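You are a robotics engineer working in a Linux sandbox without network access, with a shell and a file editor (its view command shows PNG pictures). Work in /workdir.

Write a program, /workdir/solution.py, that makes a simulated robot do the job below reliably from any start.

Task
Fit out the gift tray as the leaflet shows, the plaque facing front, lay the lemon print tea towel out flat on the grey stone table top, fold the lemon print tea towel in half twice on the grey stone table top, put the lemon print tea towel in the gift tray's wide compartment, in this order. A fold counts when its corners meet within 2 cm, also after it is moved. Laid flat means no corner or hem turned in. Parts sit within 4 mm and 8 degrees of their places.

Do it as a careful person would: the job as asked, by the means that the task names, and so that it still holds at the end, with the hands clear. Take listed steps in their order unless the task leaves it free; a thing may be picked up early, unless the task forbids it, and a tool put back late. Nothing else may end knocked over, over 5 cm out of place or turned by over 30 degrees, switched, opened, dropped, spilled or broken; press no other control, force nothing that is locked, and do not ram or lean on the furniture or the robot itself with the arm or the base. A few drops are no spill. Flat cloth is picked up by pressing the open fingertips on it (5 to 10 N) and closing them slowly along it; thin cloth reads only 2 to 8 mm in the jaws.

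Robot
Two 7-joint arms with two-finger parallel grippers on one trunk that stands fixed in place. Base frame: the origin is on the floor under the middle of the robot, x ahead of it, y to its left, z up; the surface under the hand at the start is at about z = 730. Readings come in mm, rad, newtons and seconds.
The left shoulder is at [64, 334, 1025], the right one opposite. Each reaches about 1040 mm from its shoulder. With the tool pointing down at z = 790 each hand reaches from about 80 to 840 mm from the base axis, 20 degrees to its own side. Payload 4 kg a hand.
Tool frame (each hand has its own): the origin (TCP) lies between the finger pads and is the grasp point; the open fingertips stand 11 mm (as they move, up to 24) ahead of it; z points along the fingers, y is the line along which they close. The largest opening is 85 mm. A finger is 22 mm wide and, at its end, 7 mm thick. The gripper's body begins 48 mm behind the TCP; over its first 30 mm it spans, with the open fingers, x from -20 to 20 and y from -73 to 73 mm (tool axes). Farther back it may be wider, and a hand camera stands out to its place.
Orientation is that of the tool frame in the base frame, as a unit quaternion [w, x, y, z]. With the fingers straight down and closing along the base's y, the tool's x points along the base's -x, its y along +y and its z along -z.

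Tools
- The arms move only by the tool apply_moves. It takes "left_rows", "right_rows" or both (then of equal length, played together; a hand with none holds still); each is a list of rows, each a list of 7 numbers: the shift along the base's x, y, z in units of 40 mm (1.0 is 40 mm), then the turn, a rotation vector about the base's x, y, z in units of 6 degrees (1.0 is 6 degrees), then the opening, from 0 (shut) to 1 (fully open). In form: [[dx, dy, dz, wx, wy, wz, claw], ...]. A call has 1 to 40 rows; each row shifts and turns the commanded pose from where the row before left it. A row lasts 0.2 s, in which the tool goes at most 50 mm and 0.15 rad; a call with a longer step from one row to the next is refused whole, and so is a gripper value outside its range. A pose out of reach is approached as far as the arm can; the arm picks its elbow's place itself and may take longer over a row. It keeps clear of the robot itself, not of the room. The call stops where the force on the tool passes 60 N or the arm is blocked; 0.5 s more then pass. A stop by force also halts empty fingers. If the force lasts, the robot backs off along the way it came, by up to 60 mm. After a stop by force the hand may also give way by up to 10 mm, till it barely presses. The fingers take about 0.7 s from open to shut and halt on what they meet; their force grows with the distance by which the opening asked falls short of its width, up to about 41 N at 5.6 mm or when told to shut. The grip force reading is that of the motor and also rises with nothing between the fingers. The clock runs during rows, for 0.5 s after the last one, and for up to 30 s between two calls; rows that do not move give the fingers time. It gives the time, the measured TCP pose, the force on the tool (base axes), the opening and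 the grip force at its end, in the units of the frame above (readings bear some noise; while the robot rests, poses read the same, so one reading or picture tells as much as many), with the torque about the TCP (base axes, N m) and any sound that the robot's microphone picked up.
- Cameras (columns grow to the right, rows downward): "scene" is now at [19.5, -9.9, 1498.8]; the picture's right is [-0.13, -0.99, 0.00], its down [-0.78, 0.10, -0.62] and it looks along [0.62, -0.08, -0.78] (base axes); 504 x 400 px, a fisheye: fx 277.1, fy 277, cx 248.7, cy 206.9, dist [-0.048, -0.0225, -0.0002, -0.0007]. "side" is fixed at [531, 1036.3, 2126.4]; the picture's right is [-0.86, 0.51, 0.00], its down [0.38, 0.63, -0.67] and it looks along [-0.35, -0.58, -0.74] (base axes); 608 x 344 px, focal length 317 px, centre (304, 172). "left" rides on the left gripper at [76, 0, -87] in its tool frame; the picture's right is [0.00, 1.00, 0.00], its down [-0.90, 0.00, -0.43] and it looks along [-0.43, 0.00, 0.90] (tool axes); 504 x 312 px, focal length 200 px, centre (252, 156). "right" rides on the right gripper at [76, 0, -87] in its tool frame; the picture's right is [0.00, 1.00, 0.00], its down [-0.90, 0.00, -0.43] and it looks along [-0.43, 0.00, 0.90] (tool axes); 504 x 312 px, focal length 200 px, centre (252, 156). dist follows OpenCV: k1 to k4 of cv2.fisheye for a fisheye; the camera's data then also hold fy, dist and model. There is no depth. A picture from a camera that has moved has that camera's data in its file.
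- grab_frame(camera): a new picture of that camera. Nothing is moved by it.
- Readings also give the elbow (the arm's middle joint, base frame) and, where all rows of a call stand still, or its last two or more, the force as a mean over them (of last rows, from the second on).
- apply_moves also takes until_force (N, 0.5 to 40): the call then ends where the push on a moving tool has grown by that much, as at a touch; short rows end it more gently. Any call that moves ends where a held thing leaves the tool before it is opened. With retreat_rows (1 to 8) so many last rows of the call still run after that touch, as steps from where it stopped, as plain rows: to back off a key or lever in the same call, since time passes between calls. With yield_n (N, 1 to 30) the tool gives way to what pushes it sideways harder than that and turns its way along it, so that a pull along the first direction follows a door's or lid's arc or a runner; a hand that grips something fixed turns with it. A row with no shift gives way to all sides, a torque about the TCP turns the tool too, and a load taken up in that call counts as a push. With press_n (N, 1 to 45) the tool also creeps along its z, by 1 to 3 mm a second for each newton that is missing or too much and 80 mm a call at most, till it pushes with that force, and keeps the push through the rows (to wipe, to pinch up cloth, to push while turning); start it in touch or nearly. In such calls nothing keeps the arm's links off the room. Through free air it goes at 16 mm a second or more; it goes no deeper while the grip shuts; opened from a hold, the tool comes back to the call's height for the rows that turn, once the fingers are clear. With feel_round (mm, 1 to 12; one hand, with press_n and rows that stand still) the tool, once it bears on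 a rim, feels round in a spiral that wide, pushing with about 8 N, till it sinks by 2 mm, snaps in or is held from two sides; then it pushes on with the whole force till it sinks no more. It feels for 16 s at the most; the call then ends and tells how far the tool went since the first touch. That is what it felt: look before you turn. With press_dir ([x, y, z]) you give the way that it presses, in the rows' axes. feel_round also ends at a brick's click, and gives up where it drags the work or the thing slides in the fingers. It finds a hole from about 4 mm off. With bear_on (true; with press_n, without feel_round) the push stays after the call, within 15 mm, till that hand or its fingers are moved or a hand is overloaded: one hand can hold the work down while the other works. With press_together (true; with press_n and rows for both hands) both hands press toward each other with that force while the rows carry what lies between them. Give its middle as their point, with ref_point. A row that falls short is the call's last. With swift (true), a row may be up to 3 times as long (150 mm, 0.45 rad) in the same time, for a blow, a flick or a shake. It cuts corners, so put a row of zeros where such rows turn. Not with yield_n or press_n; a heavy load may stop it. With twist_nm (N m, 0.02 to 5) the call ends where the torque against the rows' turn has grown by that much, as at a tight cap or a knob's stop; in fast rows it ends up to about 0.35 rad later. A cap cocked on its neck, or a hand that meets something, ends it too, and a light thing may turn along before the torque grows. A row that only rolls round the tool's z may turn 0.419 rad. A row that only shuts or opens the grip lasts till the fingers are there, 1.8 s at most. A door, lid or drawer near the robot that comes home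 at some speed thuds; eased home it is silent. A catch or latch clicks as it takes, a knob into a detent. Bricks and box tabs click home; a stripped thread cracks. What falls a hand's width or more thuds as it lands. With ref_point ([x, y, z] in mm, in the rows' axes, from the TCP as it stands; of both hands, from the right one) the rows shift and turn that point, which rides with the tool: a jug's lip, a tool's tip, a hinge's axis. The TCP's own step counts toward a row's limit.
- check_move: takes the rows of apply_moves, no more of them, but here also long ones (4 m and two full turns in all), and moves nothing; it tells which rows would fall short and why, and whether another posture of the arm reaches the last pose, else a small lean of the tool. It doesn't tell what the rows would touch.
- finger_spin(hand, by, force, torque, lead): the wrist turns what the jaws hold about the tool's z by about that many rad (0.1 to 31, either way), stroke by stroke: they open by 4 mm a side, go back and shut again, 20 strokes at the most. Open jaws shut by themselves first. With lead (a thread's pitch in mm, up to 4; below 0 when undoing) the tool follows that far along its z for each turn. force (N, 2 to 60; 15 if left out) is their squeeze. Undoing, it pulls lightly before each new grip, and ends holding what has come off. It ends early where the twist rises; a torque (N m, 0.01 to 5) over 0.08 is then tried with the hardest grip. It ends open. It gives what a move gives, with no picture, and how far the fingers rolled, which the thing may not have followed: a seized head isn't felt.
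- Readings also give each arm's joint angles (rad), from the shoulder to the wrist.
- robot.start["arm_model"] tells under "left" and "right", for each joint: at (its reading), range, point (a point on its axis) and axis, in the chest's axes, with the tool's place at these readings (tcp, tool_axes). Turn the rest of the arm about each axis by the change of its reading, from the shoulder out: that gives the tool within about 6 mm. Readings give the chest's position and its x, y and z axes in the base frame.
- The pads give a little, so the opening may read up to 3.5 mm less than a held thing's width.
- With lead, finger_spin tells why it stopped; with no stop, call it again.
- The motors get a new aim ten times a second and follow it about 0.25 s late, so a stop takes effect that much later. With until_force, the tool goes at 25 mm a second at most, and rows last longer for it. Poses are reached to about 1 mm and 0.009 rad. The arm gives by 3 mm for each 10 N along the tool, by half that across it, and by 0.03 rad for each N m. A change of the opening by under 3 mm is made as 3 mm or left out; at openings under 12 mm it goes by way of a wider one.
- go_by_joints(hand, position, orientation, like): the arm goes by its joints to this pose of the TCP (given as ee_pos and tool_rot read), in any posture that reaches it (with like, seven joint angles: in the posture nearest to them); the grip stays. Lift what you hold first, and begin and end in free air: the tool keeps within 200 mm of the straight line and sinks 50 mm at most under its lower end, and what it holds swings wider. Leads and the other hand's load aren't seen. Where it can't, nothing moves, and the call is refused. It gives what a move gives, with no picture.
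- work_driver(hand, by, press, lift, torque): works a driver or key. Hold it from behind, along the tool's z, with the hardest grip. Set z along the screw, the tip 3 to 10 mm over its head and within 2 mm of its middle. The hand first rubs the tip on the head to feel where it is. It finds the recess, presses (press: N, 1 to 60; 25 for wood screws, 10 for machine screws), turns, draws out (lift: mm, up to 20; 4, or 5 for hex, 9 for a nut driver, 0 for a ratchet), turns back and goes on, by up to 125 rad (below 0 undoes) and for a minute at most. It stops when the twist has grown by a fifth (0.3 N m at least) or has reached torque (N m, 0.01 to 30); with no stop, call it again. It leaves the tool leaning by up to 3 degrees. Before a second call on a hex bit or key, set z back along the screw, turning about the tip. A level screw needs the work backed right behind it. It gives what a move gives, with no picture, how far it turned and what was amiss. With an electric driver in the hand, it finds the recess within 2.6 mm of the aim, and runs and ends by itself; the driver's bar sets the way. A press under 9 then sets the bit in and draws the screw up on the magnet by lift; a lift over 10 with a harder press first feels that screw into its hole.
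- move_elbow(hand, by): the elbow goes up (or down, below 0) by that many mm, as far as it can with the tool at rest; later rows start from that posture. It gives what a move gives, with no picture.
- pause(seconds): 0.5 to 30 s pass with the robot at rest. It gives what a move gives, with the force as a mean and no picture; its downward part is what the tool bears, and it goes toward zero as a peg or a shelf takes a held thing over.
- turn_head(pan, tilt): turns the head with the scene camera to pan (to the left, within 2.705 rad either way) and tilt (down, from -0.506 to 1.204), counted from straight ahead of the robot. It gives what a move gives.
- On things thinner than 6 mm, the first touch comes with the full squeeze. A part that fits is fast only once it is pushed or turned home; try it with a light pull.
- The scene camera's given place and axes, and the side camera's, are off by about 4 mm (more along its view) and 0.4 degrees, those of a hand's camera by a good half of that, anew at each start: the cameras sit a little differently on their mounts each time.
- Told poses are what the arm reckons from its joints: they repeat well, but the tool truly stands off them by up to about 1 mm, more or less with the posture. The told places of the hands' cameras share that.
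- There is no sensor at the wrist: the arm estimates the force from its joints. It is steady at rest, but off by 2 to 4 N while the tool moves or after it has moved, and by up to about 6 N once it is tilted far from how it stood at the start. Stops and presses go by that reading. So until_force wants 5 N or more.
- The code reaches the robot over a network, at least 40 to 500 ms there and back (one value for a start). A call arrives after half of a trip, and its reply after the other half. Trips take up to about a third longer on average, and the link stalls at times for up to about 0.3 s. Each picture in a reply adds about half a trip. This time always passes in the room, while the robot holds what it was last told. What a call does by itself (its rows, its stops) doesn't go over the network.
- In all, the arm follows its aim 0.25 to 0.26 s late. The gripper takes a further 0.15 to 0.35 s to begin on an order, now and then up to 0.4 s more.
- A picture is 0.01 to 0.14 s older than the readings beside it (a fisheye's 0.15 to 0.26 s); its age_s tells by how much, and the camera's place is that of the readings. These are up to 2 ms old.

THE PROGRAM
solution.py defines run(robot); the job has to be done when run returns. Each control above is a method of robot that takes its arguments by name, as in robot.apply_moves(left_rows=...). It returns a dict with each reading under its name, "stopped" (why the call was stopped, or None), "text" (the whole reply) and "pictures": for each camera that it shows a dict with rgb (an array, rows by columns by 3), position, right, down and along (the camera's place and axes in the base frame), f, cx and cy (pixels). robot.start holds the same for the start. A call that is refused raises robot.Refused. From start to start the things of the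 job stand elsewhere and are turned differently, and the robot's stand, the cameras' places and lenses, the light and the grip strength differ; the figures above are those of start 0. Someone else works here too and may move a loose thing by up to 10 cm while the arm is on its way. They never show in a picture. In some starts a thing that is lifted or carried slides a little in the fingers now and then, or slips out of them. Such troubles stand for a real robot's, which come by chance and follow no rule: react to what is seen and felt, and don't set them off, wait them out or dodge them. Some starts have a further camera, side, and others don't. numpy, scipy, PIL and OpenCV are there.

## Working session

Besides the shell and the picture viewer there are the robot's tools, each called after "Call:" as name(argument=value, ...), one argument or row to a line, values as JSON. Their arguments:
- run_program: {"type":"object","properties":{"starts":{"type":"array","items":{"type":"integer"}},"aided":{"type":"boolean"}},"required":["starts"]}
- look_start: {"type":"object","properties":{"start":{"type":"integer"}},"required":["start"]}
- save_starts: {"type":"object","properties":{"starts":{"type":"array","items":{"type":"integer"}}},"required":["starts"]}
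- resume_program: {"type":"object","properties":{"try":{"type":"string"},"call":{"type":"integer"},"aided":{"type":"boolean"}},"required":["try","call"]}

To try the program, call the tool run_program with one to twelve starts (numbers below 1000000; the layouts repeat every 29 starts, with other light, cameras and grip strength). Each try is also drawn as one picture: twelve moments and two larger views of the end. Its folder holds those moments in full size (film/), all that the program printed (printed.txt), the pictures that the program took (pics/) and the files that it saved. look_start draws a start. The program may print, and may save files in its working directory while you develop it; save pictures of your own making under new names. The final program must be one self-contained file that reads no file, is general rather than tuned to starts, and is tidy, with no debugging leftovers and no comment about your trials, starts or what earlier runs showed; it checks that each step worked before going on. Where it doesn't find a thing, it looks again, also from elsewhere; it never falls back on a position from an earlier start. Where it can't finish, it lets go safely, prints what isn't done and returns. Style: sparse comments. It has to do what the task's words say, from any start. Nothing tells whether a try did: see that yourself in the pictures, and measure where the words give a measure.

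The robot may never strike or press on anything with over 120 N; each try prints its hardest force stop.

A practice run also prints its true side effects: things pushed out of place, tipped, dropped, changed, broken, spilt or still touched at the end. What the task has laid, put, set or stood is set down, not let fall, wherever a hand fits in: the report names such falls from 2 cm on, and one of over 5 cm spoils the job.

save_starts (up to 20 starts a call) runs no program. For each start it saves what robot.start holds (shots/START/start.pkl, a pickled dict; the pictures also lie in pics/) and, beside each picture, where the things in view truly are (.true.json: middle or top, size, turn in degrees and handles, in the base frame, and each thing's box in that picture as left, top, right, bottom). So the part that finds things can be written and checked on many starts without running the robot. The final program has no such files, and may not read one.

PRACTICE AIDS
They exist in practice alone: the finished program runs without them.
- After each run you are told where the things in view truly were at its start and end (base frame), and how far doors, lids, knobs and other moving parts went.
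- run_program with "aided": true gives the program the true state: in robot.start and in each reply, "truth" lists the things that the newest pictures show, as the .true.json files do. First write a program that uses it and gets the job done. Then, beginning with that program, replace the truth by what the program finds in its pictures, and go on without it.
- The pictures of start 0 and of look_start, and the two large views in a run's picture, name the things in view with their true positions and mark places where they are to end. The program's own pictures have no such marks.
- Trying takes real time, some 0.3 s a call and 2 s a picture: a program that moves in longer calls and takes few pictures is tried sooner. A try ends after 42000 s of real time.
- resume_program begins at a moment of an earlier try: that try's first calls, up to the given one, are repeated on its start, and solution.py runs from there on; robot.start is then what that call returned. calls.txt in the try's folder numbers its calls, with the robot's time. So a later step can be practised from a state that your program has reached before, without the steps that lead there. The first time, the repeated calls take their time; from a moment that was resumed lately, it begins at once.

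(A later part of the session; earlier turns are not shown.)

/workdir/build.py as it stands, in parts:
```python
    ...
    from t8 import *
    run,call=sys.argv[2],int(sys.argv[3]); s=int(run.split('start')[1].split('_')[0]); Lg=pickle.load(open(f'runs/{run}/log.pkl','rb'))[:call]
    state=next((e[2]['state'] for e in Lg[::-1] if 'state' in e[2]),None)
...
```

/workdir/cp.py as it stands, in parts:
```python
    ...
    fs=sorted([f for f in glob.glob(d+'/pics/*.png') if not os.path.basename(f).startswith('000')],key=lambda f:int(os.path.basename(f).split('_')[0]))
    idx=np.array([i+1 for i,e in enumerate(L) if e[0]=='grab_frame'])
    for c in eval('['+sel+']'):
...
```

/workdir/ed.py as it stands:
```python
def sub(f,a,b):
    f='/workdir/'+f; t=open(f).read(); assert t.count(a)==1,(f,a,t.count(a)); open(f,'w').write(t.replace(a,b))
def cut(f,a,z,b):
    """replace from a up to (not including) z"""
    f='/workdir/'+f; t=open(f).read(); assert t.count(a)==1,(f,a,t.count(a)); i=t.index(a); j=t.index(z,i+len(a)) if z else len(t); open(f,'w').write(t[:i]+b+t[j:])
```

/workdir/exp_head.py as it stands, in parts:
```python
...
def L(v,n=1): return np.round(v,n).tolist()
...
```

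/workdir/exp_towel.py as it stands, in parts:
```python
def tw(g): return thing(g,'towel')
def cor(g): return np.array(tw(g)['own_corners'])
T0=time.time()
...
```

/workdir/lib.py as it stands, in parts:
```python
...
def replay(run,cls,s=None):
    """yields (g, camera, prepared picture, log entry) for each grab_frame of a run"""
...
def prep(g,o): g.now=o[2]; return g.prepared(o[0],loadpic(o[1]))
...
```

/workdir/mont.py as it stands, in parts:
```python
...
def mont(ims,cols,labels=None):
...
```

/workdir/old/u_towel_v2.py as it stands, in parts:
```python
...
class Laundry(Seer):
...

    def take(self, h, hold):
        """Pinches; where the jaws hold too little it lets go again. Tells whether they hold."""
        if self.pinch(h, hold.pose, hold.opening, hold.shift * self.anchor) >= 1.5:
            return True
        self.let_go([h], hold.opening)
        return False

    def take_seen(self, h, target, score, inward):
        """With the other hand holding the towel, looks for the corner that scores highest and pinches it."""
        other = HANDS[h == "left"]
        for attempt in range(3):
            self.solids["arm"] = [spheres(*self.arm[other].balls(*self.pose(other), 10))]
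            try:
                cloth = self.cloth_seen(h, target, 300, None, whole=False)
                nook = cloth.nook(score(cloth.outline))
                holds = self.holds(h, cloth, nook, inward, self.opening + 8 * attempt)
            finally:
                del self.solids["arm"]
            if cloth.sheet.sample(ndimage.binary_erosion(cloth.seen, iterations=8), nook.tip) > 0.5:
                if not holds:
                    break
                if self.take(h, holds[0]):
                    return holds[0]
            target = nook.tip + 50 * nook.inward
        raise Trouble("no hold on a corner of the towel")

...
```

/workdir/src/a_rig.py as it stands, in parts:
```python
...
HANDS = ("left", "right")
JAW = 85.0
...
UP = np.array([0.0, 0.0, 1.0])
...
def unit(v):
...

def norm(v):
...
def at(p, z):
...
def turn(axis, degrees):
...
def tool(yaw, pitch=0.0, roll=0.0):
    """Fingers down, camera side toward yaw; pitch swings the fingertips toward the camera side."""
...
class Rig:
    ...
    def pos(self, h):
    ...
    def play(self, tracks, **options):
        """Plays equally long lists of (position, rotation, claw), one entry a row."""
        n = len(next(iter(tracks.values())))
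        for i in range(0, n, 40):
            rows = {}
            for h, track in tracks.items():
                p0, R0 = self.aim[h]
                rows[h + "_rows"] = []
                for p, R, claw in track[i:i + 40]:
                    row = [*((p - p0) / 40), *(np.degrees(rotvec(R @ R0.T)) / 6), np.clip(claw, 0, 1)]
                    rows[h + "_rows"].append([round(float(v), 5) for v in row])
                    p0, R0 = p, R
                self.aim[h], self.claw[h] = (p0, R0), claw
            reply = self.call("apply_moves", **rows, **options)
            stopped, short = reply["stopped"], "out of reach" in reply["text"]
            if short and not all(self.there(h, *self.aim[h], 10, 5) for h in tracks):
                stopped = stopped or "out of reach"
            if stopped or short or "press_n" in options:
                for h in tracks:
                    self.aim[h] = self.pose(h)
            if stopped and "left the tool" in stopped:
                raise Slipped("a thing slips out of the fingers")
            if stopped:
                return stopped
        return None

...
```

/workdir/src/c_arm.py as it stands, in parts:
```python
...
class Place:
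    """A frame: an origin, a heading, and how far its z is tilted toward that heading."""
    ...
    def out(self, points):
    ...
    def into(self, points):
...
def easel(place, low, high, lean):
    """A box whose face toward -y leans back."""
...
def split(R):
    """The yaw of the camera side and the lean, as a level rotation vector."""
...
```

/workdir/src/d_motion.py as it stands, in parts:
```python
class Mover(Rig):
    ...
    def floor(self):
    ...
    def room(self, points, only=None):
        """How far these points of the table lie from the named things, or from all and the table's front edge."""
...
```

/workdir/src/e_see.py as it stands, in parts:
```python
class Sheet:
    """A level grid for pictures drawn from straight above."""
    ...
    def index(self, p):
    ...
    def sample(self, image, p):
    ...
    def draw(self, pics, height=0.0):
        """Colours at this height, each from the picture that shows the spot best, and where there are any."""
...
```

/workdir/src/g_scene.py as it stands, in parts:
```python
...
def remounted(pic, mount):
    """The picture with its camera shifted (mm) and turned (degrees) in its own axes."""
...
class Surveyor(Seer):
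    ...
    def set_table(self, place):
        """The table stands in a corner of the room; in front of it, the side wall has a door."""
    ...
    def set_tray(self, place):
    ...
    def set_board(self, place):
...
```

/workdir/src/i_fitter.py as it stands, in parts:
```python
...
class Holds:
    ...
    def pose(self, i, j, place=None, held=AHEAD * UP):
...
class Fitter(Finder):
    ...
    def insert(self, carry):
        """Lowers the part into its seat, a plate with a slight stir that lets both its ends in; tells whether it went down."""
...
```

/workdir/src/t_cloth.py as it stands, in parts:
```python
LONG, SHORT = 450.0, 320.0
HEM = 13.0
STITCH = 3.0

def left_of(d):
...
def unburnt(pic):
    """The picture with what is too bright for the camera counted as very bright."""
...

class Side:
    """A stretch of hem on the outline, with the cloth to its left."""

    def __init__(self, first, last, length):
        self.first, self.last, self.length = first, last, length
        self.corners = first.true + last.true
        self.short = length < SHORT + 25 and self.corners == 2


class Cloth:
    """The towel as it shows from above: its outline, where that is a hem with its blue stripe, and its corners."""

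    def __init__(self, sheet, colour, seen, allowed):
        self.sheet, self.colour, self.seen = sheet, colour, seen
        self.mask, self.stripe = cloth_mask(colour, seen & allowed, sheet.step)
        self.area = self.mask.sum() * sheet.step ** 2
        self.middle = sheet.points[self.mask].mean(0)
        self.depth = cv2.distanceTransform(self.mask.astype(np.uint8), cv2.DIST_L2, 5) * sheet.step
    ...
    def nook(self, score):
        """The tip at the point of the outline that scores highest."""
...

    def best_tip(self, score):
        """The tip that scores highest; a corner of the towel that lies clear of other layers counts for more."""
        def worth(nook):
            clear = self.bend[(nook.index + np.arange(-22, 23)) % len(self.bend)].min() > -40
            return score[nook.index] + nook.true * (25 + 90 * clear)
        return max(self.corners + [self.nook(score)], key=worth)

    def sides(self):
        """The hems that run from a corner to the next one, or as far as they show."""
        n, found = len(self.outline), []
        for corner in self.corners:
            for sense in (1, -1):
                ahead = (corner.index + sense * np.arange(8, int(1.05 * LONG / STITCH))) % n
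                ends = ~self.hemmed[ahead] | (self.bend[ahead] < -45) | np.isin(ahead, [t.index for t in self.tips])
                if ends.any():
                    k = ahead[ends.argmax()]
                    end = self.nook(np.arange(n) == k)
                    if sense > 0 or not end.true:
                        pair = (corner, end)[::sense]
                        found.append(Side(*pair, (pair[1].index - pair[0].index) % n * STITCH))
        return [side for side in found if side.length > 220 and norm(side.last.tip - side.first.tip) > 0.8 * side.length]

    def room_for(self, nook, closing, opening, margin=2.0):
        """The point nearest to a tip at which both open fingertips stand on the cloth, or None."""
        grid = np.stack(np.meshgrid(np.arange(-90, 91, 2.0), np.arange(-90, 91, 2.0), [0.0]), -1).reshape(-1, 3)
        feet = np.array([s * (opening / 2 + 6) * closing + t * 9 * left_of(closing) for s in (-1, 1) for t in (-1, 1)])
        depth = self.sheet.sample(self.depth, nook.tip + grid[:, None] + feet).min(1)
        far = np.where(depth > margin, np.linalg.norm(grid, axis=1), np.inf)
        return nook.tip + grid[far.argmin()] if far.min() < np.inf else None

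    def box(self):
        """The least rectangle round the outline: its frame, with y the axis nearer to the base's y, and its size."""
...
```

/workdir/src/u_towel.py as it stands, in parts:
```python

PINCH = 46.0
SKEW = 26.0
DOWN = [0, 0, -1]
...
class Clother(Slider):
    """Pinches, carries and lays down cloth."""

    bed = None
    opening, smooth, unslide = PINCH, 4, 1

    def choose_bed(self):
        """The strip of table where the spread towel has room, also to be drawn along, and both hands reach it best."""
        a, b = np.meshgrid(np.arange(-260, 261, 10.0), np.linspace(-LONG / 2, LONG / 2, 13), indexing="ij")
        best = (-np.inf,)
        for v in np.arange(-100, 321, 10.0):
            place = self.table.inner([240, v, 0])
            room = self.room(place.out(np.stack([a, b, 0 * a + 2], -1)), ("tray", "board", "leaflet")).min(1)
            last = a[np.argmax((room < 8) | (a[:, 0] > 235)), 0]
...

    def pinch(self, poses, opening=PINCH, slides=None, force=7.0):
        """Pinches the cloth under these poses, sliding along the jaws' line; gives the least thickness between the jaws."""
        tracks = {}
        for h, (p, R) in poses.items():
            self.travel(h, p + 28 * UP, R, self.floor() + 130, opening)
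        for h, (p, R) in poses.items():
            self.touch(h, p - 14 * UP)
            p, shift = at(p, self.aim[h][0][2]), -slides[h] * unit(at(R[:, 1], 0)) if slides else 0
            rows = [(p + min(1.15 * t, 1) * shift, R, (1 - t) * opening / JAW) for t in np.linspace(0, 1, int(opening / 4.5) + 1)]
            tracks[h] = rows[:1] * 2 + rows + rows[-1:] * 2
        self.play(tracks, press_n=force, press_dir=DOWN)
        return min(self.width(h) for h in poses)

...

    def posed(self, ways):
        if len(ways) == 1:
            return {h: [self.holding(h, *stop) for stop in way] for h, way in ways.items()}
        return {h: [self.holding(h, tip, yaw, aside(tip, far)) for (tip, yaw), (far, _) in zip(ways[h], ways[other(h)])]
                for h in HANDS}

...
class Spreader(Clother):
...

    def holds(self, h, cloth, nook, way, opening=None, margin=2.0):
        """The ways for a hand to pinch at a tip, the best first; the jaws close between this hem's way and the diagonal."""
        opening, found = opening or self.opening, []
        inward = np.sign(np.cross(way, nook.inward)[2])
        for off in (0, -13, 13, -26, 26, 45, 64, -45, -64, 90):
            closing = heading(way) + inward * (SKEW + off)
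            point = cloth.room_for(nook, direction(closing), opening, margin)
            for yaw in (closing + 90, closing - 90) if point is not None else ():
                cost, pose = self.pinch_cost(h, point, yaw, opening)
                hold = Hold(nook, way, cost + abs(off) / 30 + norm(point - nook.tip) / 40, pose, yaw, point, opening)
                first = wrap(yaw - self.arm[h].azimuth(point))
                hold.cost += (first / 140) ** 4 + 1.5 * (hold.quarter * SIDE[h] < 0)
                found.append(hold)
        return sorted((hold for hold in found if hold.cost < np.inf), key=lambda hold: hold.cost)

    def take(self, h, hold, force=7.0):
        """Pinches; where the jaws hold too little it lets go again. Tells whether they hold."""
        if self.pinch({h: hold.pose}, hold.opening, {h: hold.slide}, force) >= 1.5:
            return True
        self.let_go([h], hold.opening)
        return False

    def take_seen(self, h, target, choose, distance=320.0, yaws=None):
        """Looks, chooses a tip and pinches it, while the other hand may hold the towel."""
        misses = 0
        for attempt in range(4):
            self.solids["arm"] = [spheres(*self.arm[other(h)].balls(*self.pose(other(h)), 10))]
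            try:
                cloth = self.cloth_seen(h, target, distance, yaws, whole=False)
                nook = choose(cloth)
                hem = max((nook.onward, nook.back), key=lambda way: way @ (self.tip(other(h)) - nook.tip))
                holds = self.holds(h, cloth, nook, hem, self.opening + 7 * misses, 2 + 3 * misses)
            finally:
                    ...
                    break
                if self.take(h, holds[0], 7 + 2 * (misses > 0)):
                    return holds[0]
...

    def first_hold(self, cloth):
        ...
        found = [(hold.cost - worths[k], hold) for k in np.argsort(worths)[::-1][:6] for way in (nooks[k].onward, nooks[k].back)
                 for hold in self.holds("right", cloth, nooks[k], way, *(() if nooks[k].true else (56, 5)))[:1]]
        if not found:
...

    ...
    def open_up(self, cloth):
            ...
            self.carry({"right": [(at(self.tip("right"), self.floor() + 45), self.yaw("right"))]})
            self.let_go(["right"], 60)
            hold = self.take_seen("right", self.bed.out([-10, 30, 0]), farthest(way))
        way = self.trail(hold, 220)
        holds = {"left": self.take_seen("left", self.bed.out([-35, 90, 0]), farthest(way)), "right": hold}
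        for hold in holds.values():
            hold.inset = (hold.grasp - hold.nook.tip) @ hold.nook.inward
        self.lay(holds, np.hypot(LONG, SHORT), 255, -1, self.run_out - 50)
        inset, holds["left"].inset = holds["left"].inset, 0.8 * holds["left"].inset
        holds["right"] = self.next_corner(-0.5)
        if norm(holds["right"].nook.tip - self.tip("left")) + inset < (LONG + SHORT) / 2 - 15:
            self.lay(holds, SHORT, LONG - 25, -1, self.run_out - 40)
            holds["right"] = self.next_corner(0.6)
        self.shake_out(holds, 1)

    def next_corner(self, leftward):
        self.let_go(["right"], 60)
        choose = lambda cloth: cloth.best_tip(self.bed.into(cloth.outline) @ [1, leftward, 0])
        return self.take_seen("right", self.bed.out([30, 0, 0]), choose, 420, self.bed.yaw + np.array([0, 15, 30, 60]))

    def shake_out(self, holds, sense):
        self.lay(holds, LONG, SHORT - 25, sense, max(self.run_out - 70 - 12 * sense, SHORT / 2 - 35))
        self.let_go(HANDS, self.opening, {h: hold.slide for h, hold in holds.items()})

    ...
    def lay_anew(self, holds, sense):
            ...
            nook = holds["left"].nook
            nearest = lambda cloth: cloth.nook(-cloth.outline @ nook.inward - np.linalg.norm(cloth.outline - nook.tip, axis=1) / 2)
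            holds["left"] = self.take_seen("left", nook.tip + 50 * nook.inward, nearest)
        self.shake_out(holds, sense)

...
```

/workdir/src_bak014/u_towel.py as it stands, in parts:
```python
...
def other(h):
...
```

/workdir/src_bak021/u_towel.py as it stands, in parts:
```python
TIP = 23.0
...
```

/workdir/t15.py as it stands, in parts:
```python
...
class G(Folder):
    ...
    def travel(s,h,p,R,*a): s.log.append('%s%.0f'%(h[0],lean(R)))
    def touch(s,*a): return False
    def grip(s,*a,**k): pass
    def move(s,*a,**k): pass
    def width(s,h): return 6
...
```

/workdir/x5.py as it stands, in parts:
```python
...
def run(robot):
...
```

```bash
cd /workdir && python - <<'E'
from ed import *
cut('src/t_cloth.py','class Side:','class Cloth:','''class Side:
    """A stretch of hem that nothing covers, with the cloth to its left."""

    def __init__(self, first, last, length):
        self.first, self.last, self.length = first, last, length
        self.corners = first.true + last.true


''')
cut('src/t_cloth.py','    def sides(self):','    def room_for','''    def hem(self, corner, sense):
        """Points of the stripe that runs onward (sense 1) or back from a corner, as far as it shows."""
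        way = corner.onward if sense > 0 else corner.back
        points, found, offsets = [corner.tip + 20 * way + sense * HEM * left_of(way)], 0, np.arange(-7, 7.5)
        while len(points) < min(found + 6, LONG / STRIDE):
            spots = points[-1] + STRIDE * way + offsets[:, None] * left_of(way)
            weights = np.prod([self.sheet.sample(self.stripe, spots + ahead * way) for ahead in (-4, 0, 4)], axis=0)
            if weights.sum() > 0.4:
                found = len(points)
            points.append(np.average(spots, 0, weights + 0.003))
            way = unit(25 * way + points[-1] - points[-2]) if len(points) > 2 else way
        return np.array(points[:found + 1])

    def sides(self):
        """The hems that run from a corner to the next one, or to where they leave the outline."""
        for corner, sense in product(self.corners, (1, -1)):
            points = self.hem(corner, sense)
            if len(points) * STRIDE > 200:
                way = unit(points[-1] - points[-5])
                end = self.nook(-np.linalg.norm(self.outline - points[-1] - HEM * (way - sense * left_of(way)), axis=1))
                if norm(end.tip - points[-1]) < 55:
                    yield Side(*(corner, end)[::sense], len(points) * STRIDE + 11 + (end.tip - points[-1]) @ way)

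''')
sub('src/t_cloth.py','STITCH = 3.0','STITCH, STRIDE = 3.0, 9.0')
E
cat > cloths.py <<'E'
from t8 import *
import re
def cloths(run,sel=None):
    """(n, g, cloth, true corners) for each cloth view of a run"""
    s=int(run.split('start')[1].split('_')[0]); g,F=replay(run,Folder); L=pickle.load(open(f'runs/{run}/log.pkl','rb')); idx=[i+1 for i,e in enumerate(L) if e[0]=='grab_frame']
    for n,h,c in re.findall(r'S(\d+)([lr]) .*? c=(\d+)',open(f'runs/{run}/out.txt').read()):
        if sel and int(n) not in sel: continue
        j=idx.index(int(c)); S=L[int(c)-1][2]['state']; js=[j]
        while len(js)<3 and F[js[0]-1][0][0]==h and all(e[0]!='apply_moves' or list(e[1])==[F[j][0]+'_rows'] and e[2][F[j][0]+'_ee_pos'][2]>870 for e in L[idx[js[0]-1]:idx[js[0]]]) and idx[js[0]]-idx[js[0]-1]<4: js.insert(0,js[0]-1)
        g.set_table(Place(*S['table'])); g.set_tray(Place(*S['tray'])); g.set_board(Place(*S['board'])); g.solids["leaflet"]=[easel(Place(*S['leaflet']),(-215,-104,-50),(215,96,270),26)]
        g.grey={k:np.array(v) for k,v in S['grey'].items()}; g.bed,g.run_out=Place(*S['bed']),S['run_out']
        pics=[unburnt(remounted(prep(g,F[k]),np.array(S['mount'])*(h=='r'))) for k in js]; g.aim={x:g.pose(x) for x in HANDS}; g.pics=pics
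        sheet=Sheet(g.table,(-40,-340),(620,640),1.5); allowed=(g.room(sheet.points+2*UP)>0)|(g.table.into(sheet.points)[...,0]<1)
        T=[t for e in L[:int(c)] for t in e[2].get('truth') or [] if 'towel' in t['name']]
        yield int(n),g,Cloth(sheet,*sheet.draw(pics,3),allowed),np.array(T[-1]['own_corners']) if T else []
def show(c,tc=(),half=190,scale=1):
    im=np.clip(c.colour*150,0,255).astype(np.uint8)[...,::-1].copy(); im[~c.seen]//=3; ix=lambda p:tuple(int(v) for v in np.round(c.sheet.index(p)[::-1]))
    for p,h in zip(c.outline,c.hemmed):
        if not h: cv2.circle(im,ix(p),1,(255,0,255),-1)
    for n in c.tips: cv2.circle(im,ix(n.tip),7,(0,0,255) if n.true else (255,255,255),1)
    for p in tc: cv2.drawMarker(im,ix(p),(0,0,0),cv2.MARKER_TILTED_CROSS,9,1)
    return im,ix,lambda im:cv2.resize(cv2.getRectSubPix(im,(2*half,int(1.6*half)),tuple(map(float,ix(c.box()[0].origin))))[::-1,::-1],None,fx=scale,fy=scale,interpolation=cv2.INTER_AREA)
E
cat > t17.py <<'E'
from cloths import *
ims=[];lab=[]
for s,sel in {58:(4,8,6),59:(4,5,10,11),61:(3,6),62:(3,5,7),64:(4,9),65:(5,8),69:(4,5,7),71:(4,5,6),76:(3,5,6),86:(5,6,8)}.items():
    for n,g,c,tc in cloths(f'022_start{s}',sel):
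        im,ix,crop=show(c,tc,190,.62)
        for k in c.corners:
            for se in (1,-1): cv2.polylines(im,[np.array([ix(p) for p in c.hem(k,se)])],False,(0,0,255),2)
        ims.append(crop(im)); lab.append(f'{s}/{n} '+','.join('%d'%x.length for x in c.sides() if x.length>345))
cv2.imwrite('v/a.png',mont(ims,7,lab))
E
time python t17.py
```

```text
real	0m16.109s
user	0m15.751s
sys	0m0.515s
```

View /workdir/v/a.png

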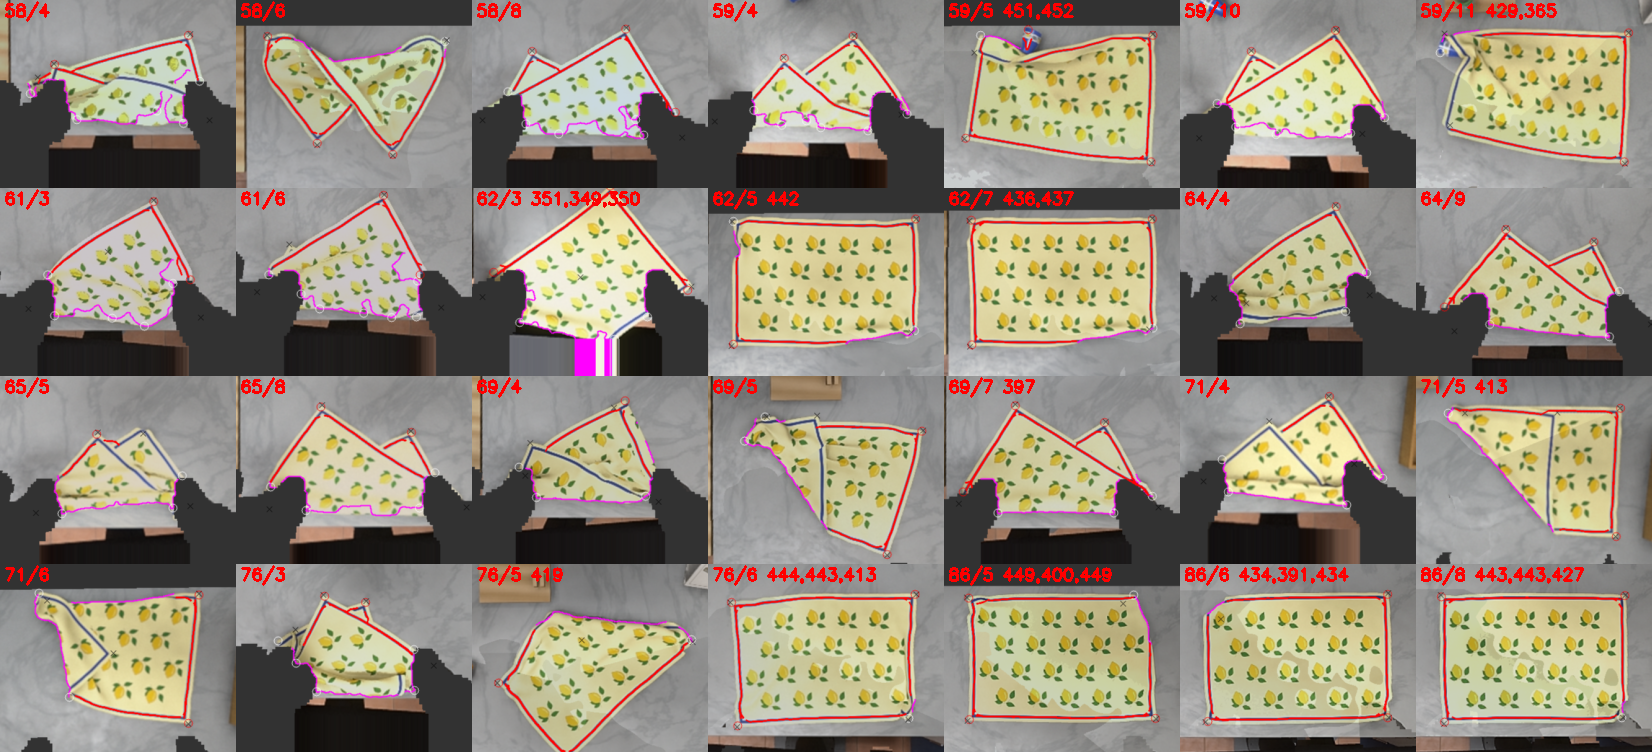

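```bash
cd /workdir && python - <<'E'
from ed import *
sub('src/t_cloth.py','''            way = unit(25 * way + points[-1] - points[-2]) if len(points) > 2 else way
''','''            ways.append(unit(25 * way + points[-1] - points[-2]) if len(points) > 2 else way)
            way = ways[-1]
''')
sub('src/t_cloth.py','''        points, found, offsets = [corner.tip + 20 * way + sense * HEM * left_of(way)], 0, np.arange(-7, 7.5)
        while len(points) < min(found + 6, LONG / STRIDE):''','''        points, ways, found, offsets = [corner.tip + 20 * way + sense * HEM * left_of(way)], [way], 0, np.arange(-7, 7.5)
        while len(points) < min(found + 6, LONG / STRIDE) and way @ ways[-8:][0] > 0.75:''')
U='src/u_towel.py'
sub(U,'PINCH = 46.0','PINCH = 53.0')
sub(U,'''    bed = None
    opening, smooth, unslide = PINCH, 4, 1
''','''    bed = None
''')
cut(U,'    def pinch(self, poses','    def posed(','''    def pinch(self, poses, opening=PINCH, slides=None, force=8.0, step=0.0):
        """Pinches the cloth under these poses; gives the least thickness between the jaws.
        With slides, one finger stays where it is; with a step, that one stands so much higher than the other."""
        tracks = {}
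        for h, (p, R) in poses.items():
            self.travel(h, p + 28 * UP, R, self.floor() + 130 * (norm(self.pos(h) - p) > 70), opening)
        for h, (p, R) in poses.items():
            self.touch(h, p - 14 * UP)
            tip, slide, rows = at(p, self.aim[h][0][2]) + TIP * R[:, 2], slides[h] if slides else 0, []
            for t in np.linspace(0, 1, int(opening / 4.5) + 1):
                S = R @ turn([1, 0, 0], np.sign(slide) * min(np.degrees(step / ((1 - t) * opening + 7)), 10))
                rows.append((tip - min(1.15 * t, 1) * slide * unit(at(R[:, 1], 0)) - TIP * S[:, 2], S, (1 - t) * opening / JAW))
            tracks[h] = rows[:1] * 2 + rows + rows[-1:] * 2
        self.play(tracks, press_n=force, press_dir=DOWN)
        return min(self.width(h) for h in poses)

    def let_go(self, hands, opening=PINCH, slides=None, rise=90.0):
        """Opens at the table and lifts clear; with slides, it strokes the pinched ridges out as it opens."""
        even = [h for h in hands if slides and abs(self.aim[h][1][2, 1]) < 0.05]
        if even:
            rows = {h: [(self.aim[h][0] + slid * slides[h] * self.aim[h][1][:, 1], self.aim[h][1], t * opening / JAW)
                        for t, slid in zip((0, 0, 0, 0.33, 0.67, 1, 1, 1), (0, 0, 0, 0, 0.2, 0.5, 0.8, 1))] for h in even}
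            self.play(rows, press_n=4, press_dir=DOWN)
        if len(even) < len(hands):
            self.grip([h for h in hands if h not in even], opening, rows=2)
        self.move({h: [(self.aim[h][0] + z * UP, None) for z in (15, rise)] for h in hands}, step=25)

''')
sub(U,'''way, opening=None, margin=2.0):''','''way, opening=PINCH, margin=4.0):''')
sub(U,'''        opening, found = opening or self.opening, []
        inward = np.sign(np.cross(way, nook.inward)[2])
''','''        inward, found = np.sign(np.cross(way, nook.inward)[2]), []
''')
sub(U,'def take(self, h, hold, force=7.0):','def take(self, h, hold):')
sub(U,'{h: hold.slide}, force) >= 1.5:','{h: hold.slide}) >= 1.5:')
sub(U,'self.opening + 7 * misses, 2 + 3 * misses)','PINCH + 7 * misses, 4 + 3 * misses)')
sub(U,'holds[0], 7 + 2 * (misses > 0)):','holds[0]):')
sub(U,'way, *(() if nooks[k].true else (56, 5)))[:1]]','way)[:1]]')
sub(U,'''                nook = choose(cloth)
''','''                nook = choose(cloth) if attempt == 0 else cloth.nook_near(nook)
                if nook is None:
                    return None
''')
sub('src/t_cloth.py','''    def best_tip(self, score):''','''    def nook_near(self, nook):
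        """The tip that one seen earlier has become, or that lies beyond it."""
        return self.nook(-self.outline @ nook.inward - np.linalg.norm(self.outline - nook.tip, axis=1) / 2)

    def best_tip(self, score):''')
cut('src/t_cloth.py','    def best_tip(self, score):','    def hem(','')
cut(U,'        inset, holds["left"].inset = holds','    def shake_out','''        self.let_go(["right"], 60)
        holds["left"].inset *= 0.8
        holds["right"] = self.take_seen("right", self.bed.origin, self.next_corner, 440, self.bed.yaw + np.array([0, 15, 30, 60]))
        if holds["right"]:
            self.shake_out(holds, 1)
        else:
            self.let_go(["left"], PINCH, {"left": holds["left"].slide})

    def next_corner(self, cloth):
        """The corner from which a long hem runs to the left hand with nothing lying over it, if there is one."""
        for corner in cloth.corners:
            end, held = cloth.hem(corner, 1)[-1], self.tip("left")
            if norm(corner.tip - held) > SHORT - 15 and norm(end - held) < 175 and unit(end - corner.tip) @ unit(held - end) > 0.6:
                return corner
        return None

''')
sub(U,'self.let_go(HANDS, self.opening, {h','self.let_go(HANDS, PINCH, {h')
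sub(U,'''            nearest = lambda cloth: cloth.nook(-cloth.outline @ nook.inward - np.linalg.norm(cloth.outline - nook.tip, axis=1) / 2)
            holds["left"] = self.take_seen("left", nook.tip + 50 * nook.inward, nearest)
''','''            holds["left"] = self.take_seen("left", nook.tip + 50 * nook.inward, lambda cloth: cloth.nook_near(nook))
''')
E
cat > t17.py <<'E'
from cloths import *
for s,sel in {58:(4,8),59:(4,10),61:(3,6),62:(3,),64:(4,9),65:(5,8),66:(3,),69:(4,7),71:(4,8),76:(3,),80:(5,),86:(3,)}.items():
    for n,g,c,tc in cloths(f'022_start{s}',sel):
        held=g.tip('left'); print(s,n,g.next_corner(c) is not None,[(round(norm(k.tip-held)),round(norm(e-held)),round(float(unit(e-k.tip)@unit(held-e)),1)) for k in c.corners for e in [c.hem(k,1)[-1]] if norm(k.tip-held)>250],end=' | ')
R=tool(90); inward=np.array([-1.,0,0]); slide=-np.sign(R[:,1]@inward); S=R@turn([1,0,0],slide*10); print('\ninner finger rises:',(S[:,1]*np.sign(R[:,1]@inward))[2])
E
python t17.py
```

```text
58 4 False [(382, 101, 0.4)] | 58 8 True [(446, 388, 0.0), (396, 99, 1.0)] | 59 4 False [(372, 237, 1.0)] | 59 10 True [(404, 91, 1.0)] | 61 3 True [(387, 375, -0.2), (386, 94, 0.9)] | 61 6 False [(356, 338, 0.7), (357, 68, 0.5)] | 62 3 True [(473, 452, 0.9), (394, 62, 0.8)] | 64 4 True [(365, 71, 0.9)] | 64 9 False [(382, 254, 1.0), (252, 49, 0.4)] | 65 5 False [] | 65 8 False [(374, 300, 1.0), (260, 52, 0.7)] | 66 3 True [(394, 80, 0.9)] | 69 4 True [(345, 124, 0.9)] | 69 7 False [(386, 295, 1.0), (264, 33, 0.8)] | 71 4 False [(381, 244, 1.0)] | 71 8 False [(365, 310, 0.9), (258, 53, 0.9)] | 76 3 False [] | 80 5 False [] | 86 3 True [(373, 84, 1.0)] | 
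inner finger rises: 0.17364817766693033
```

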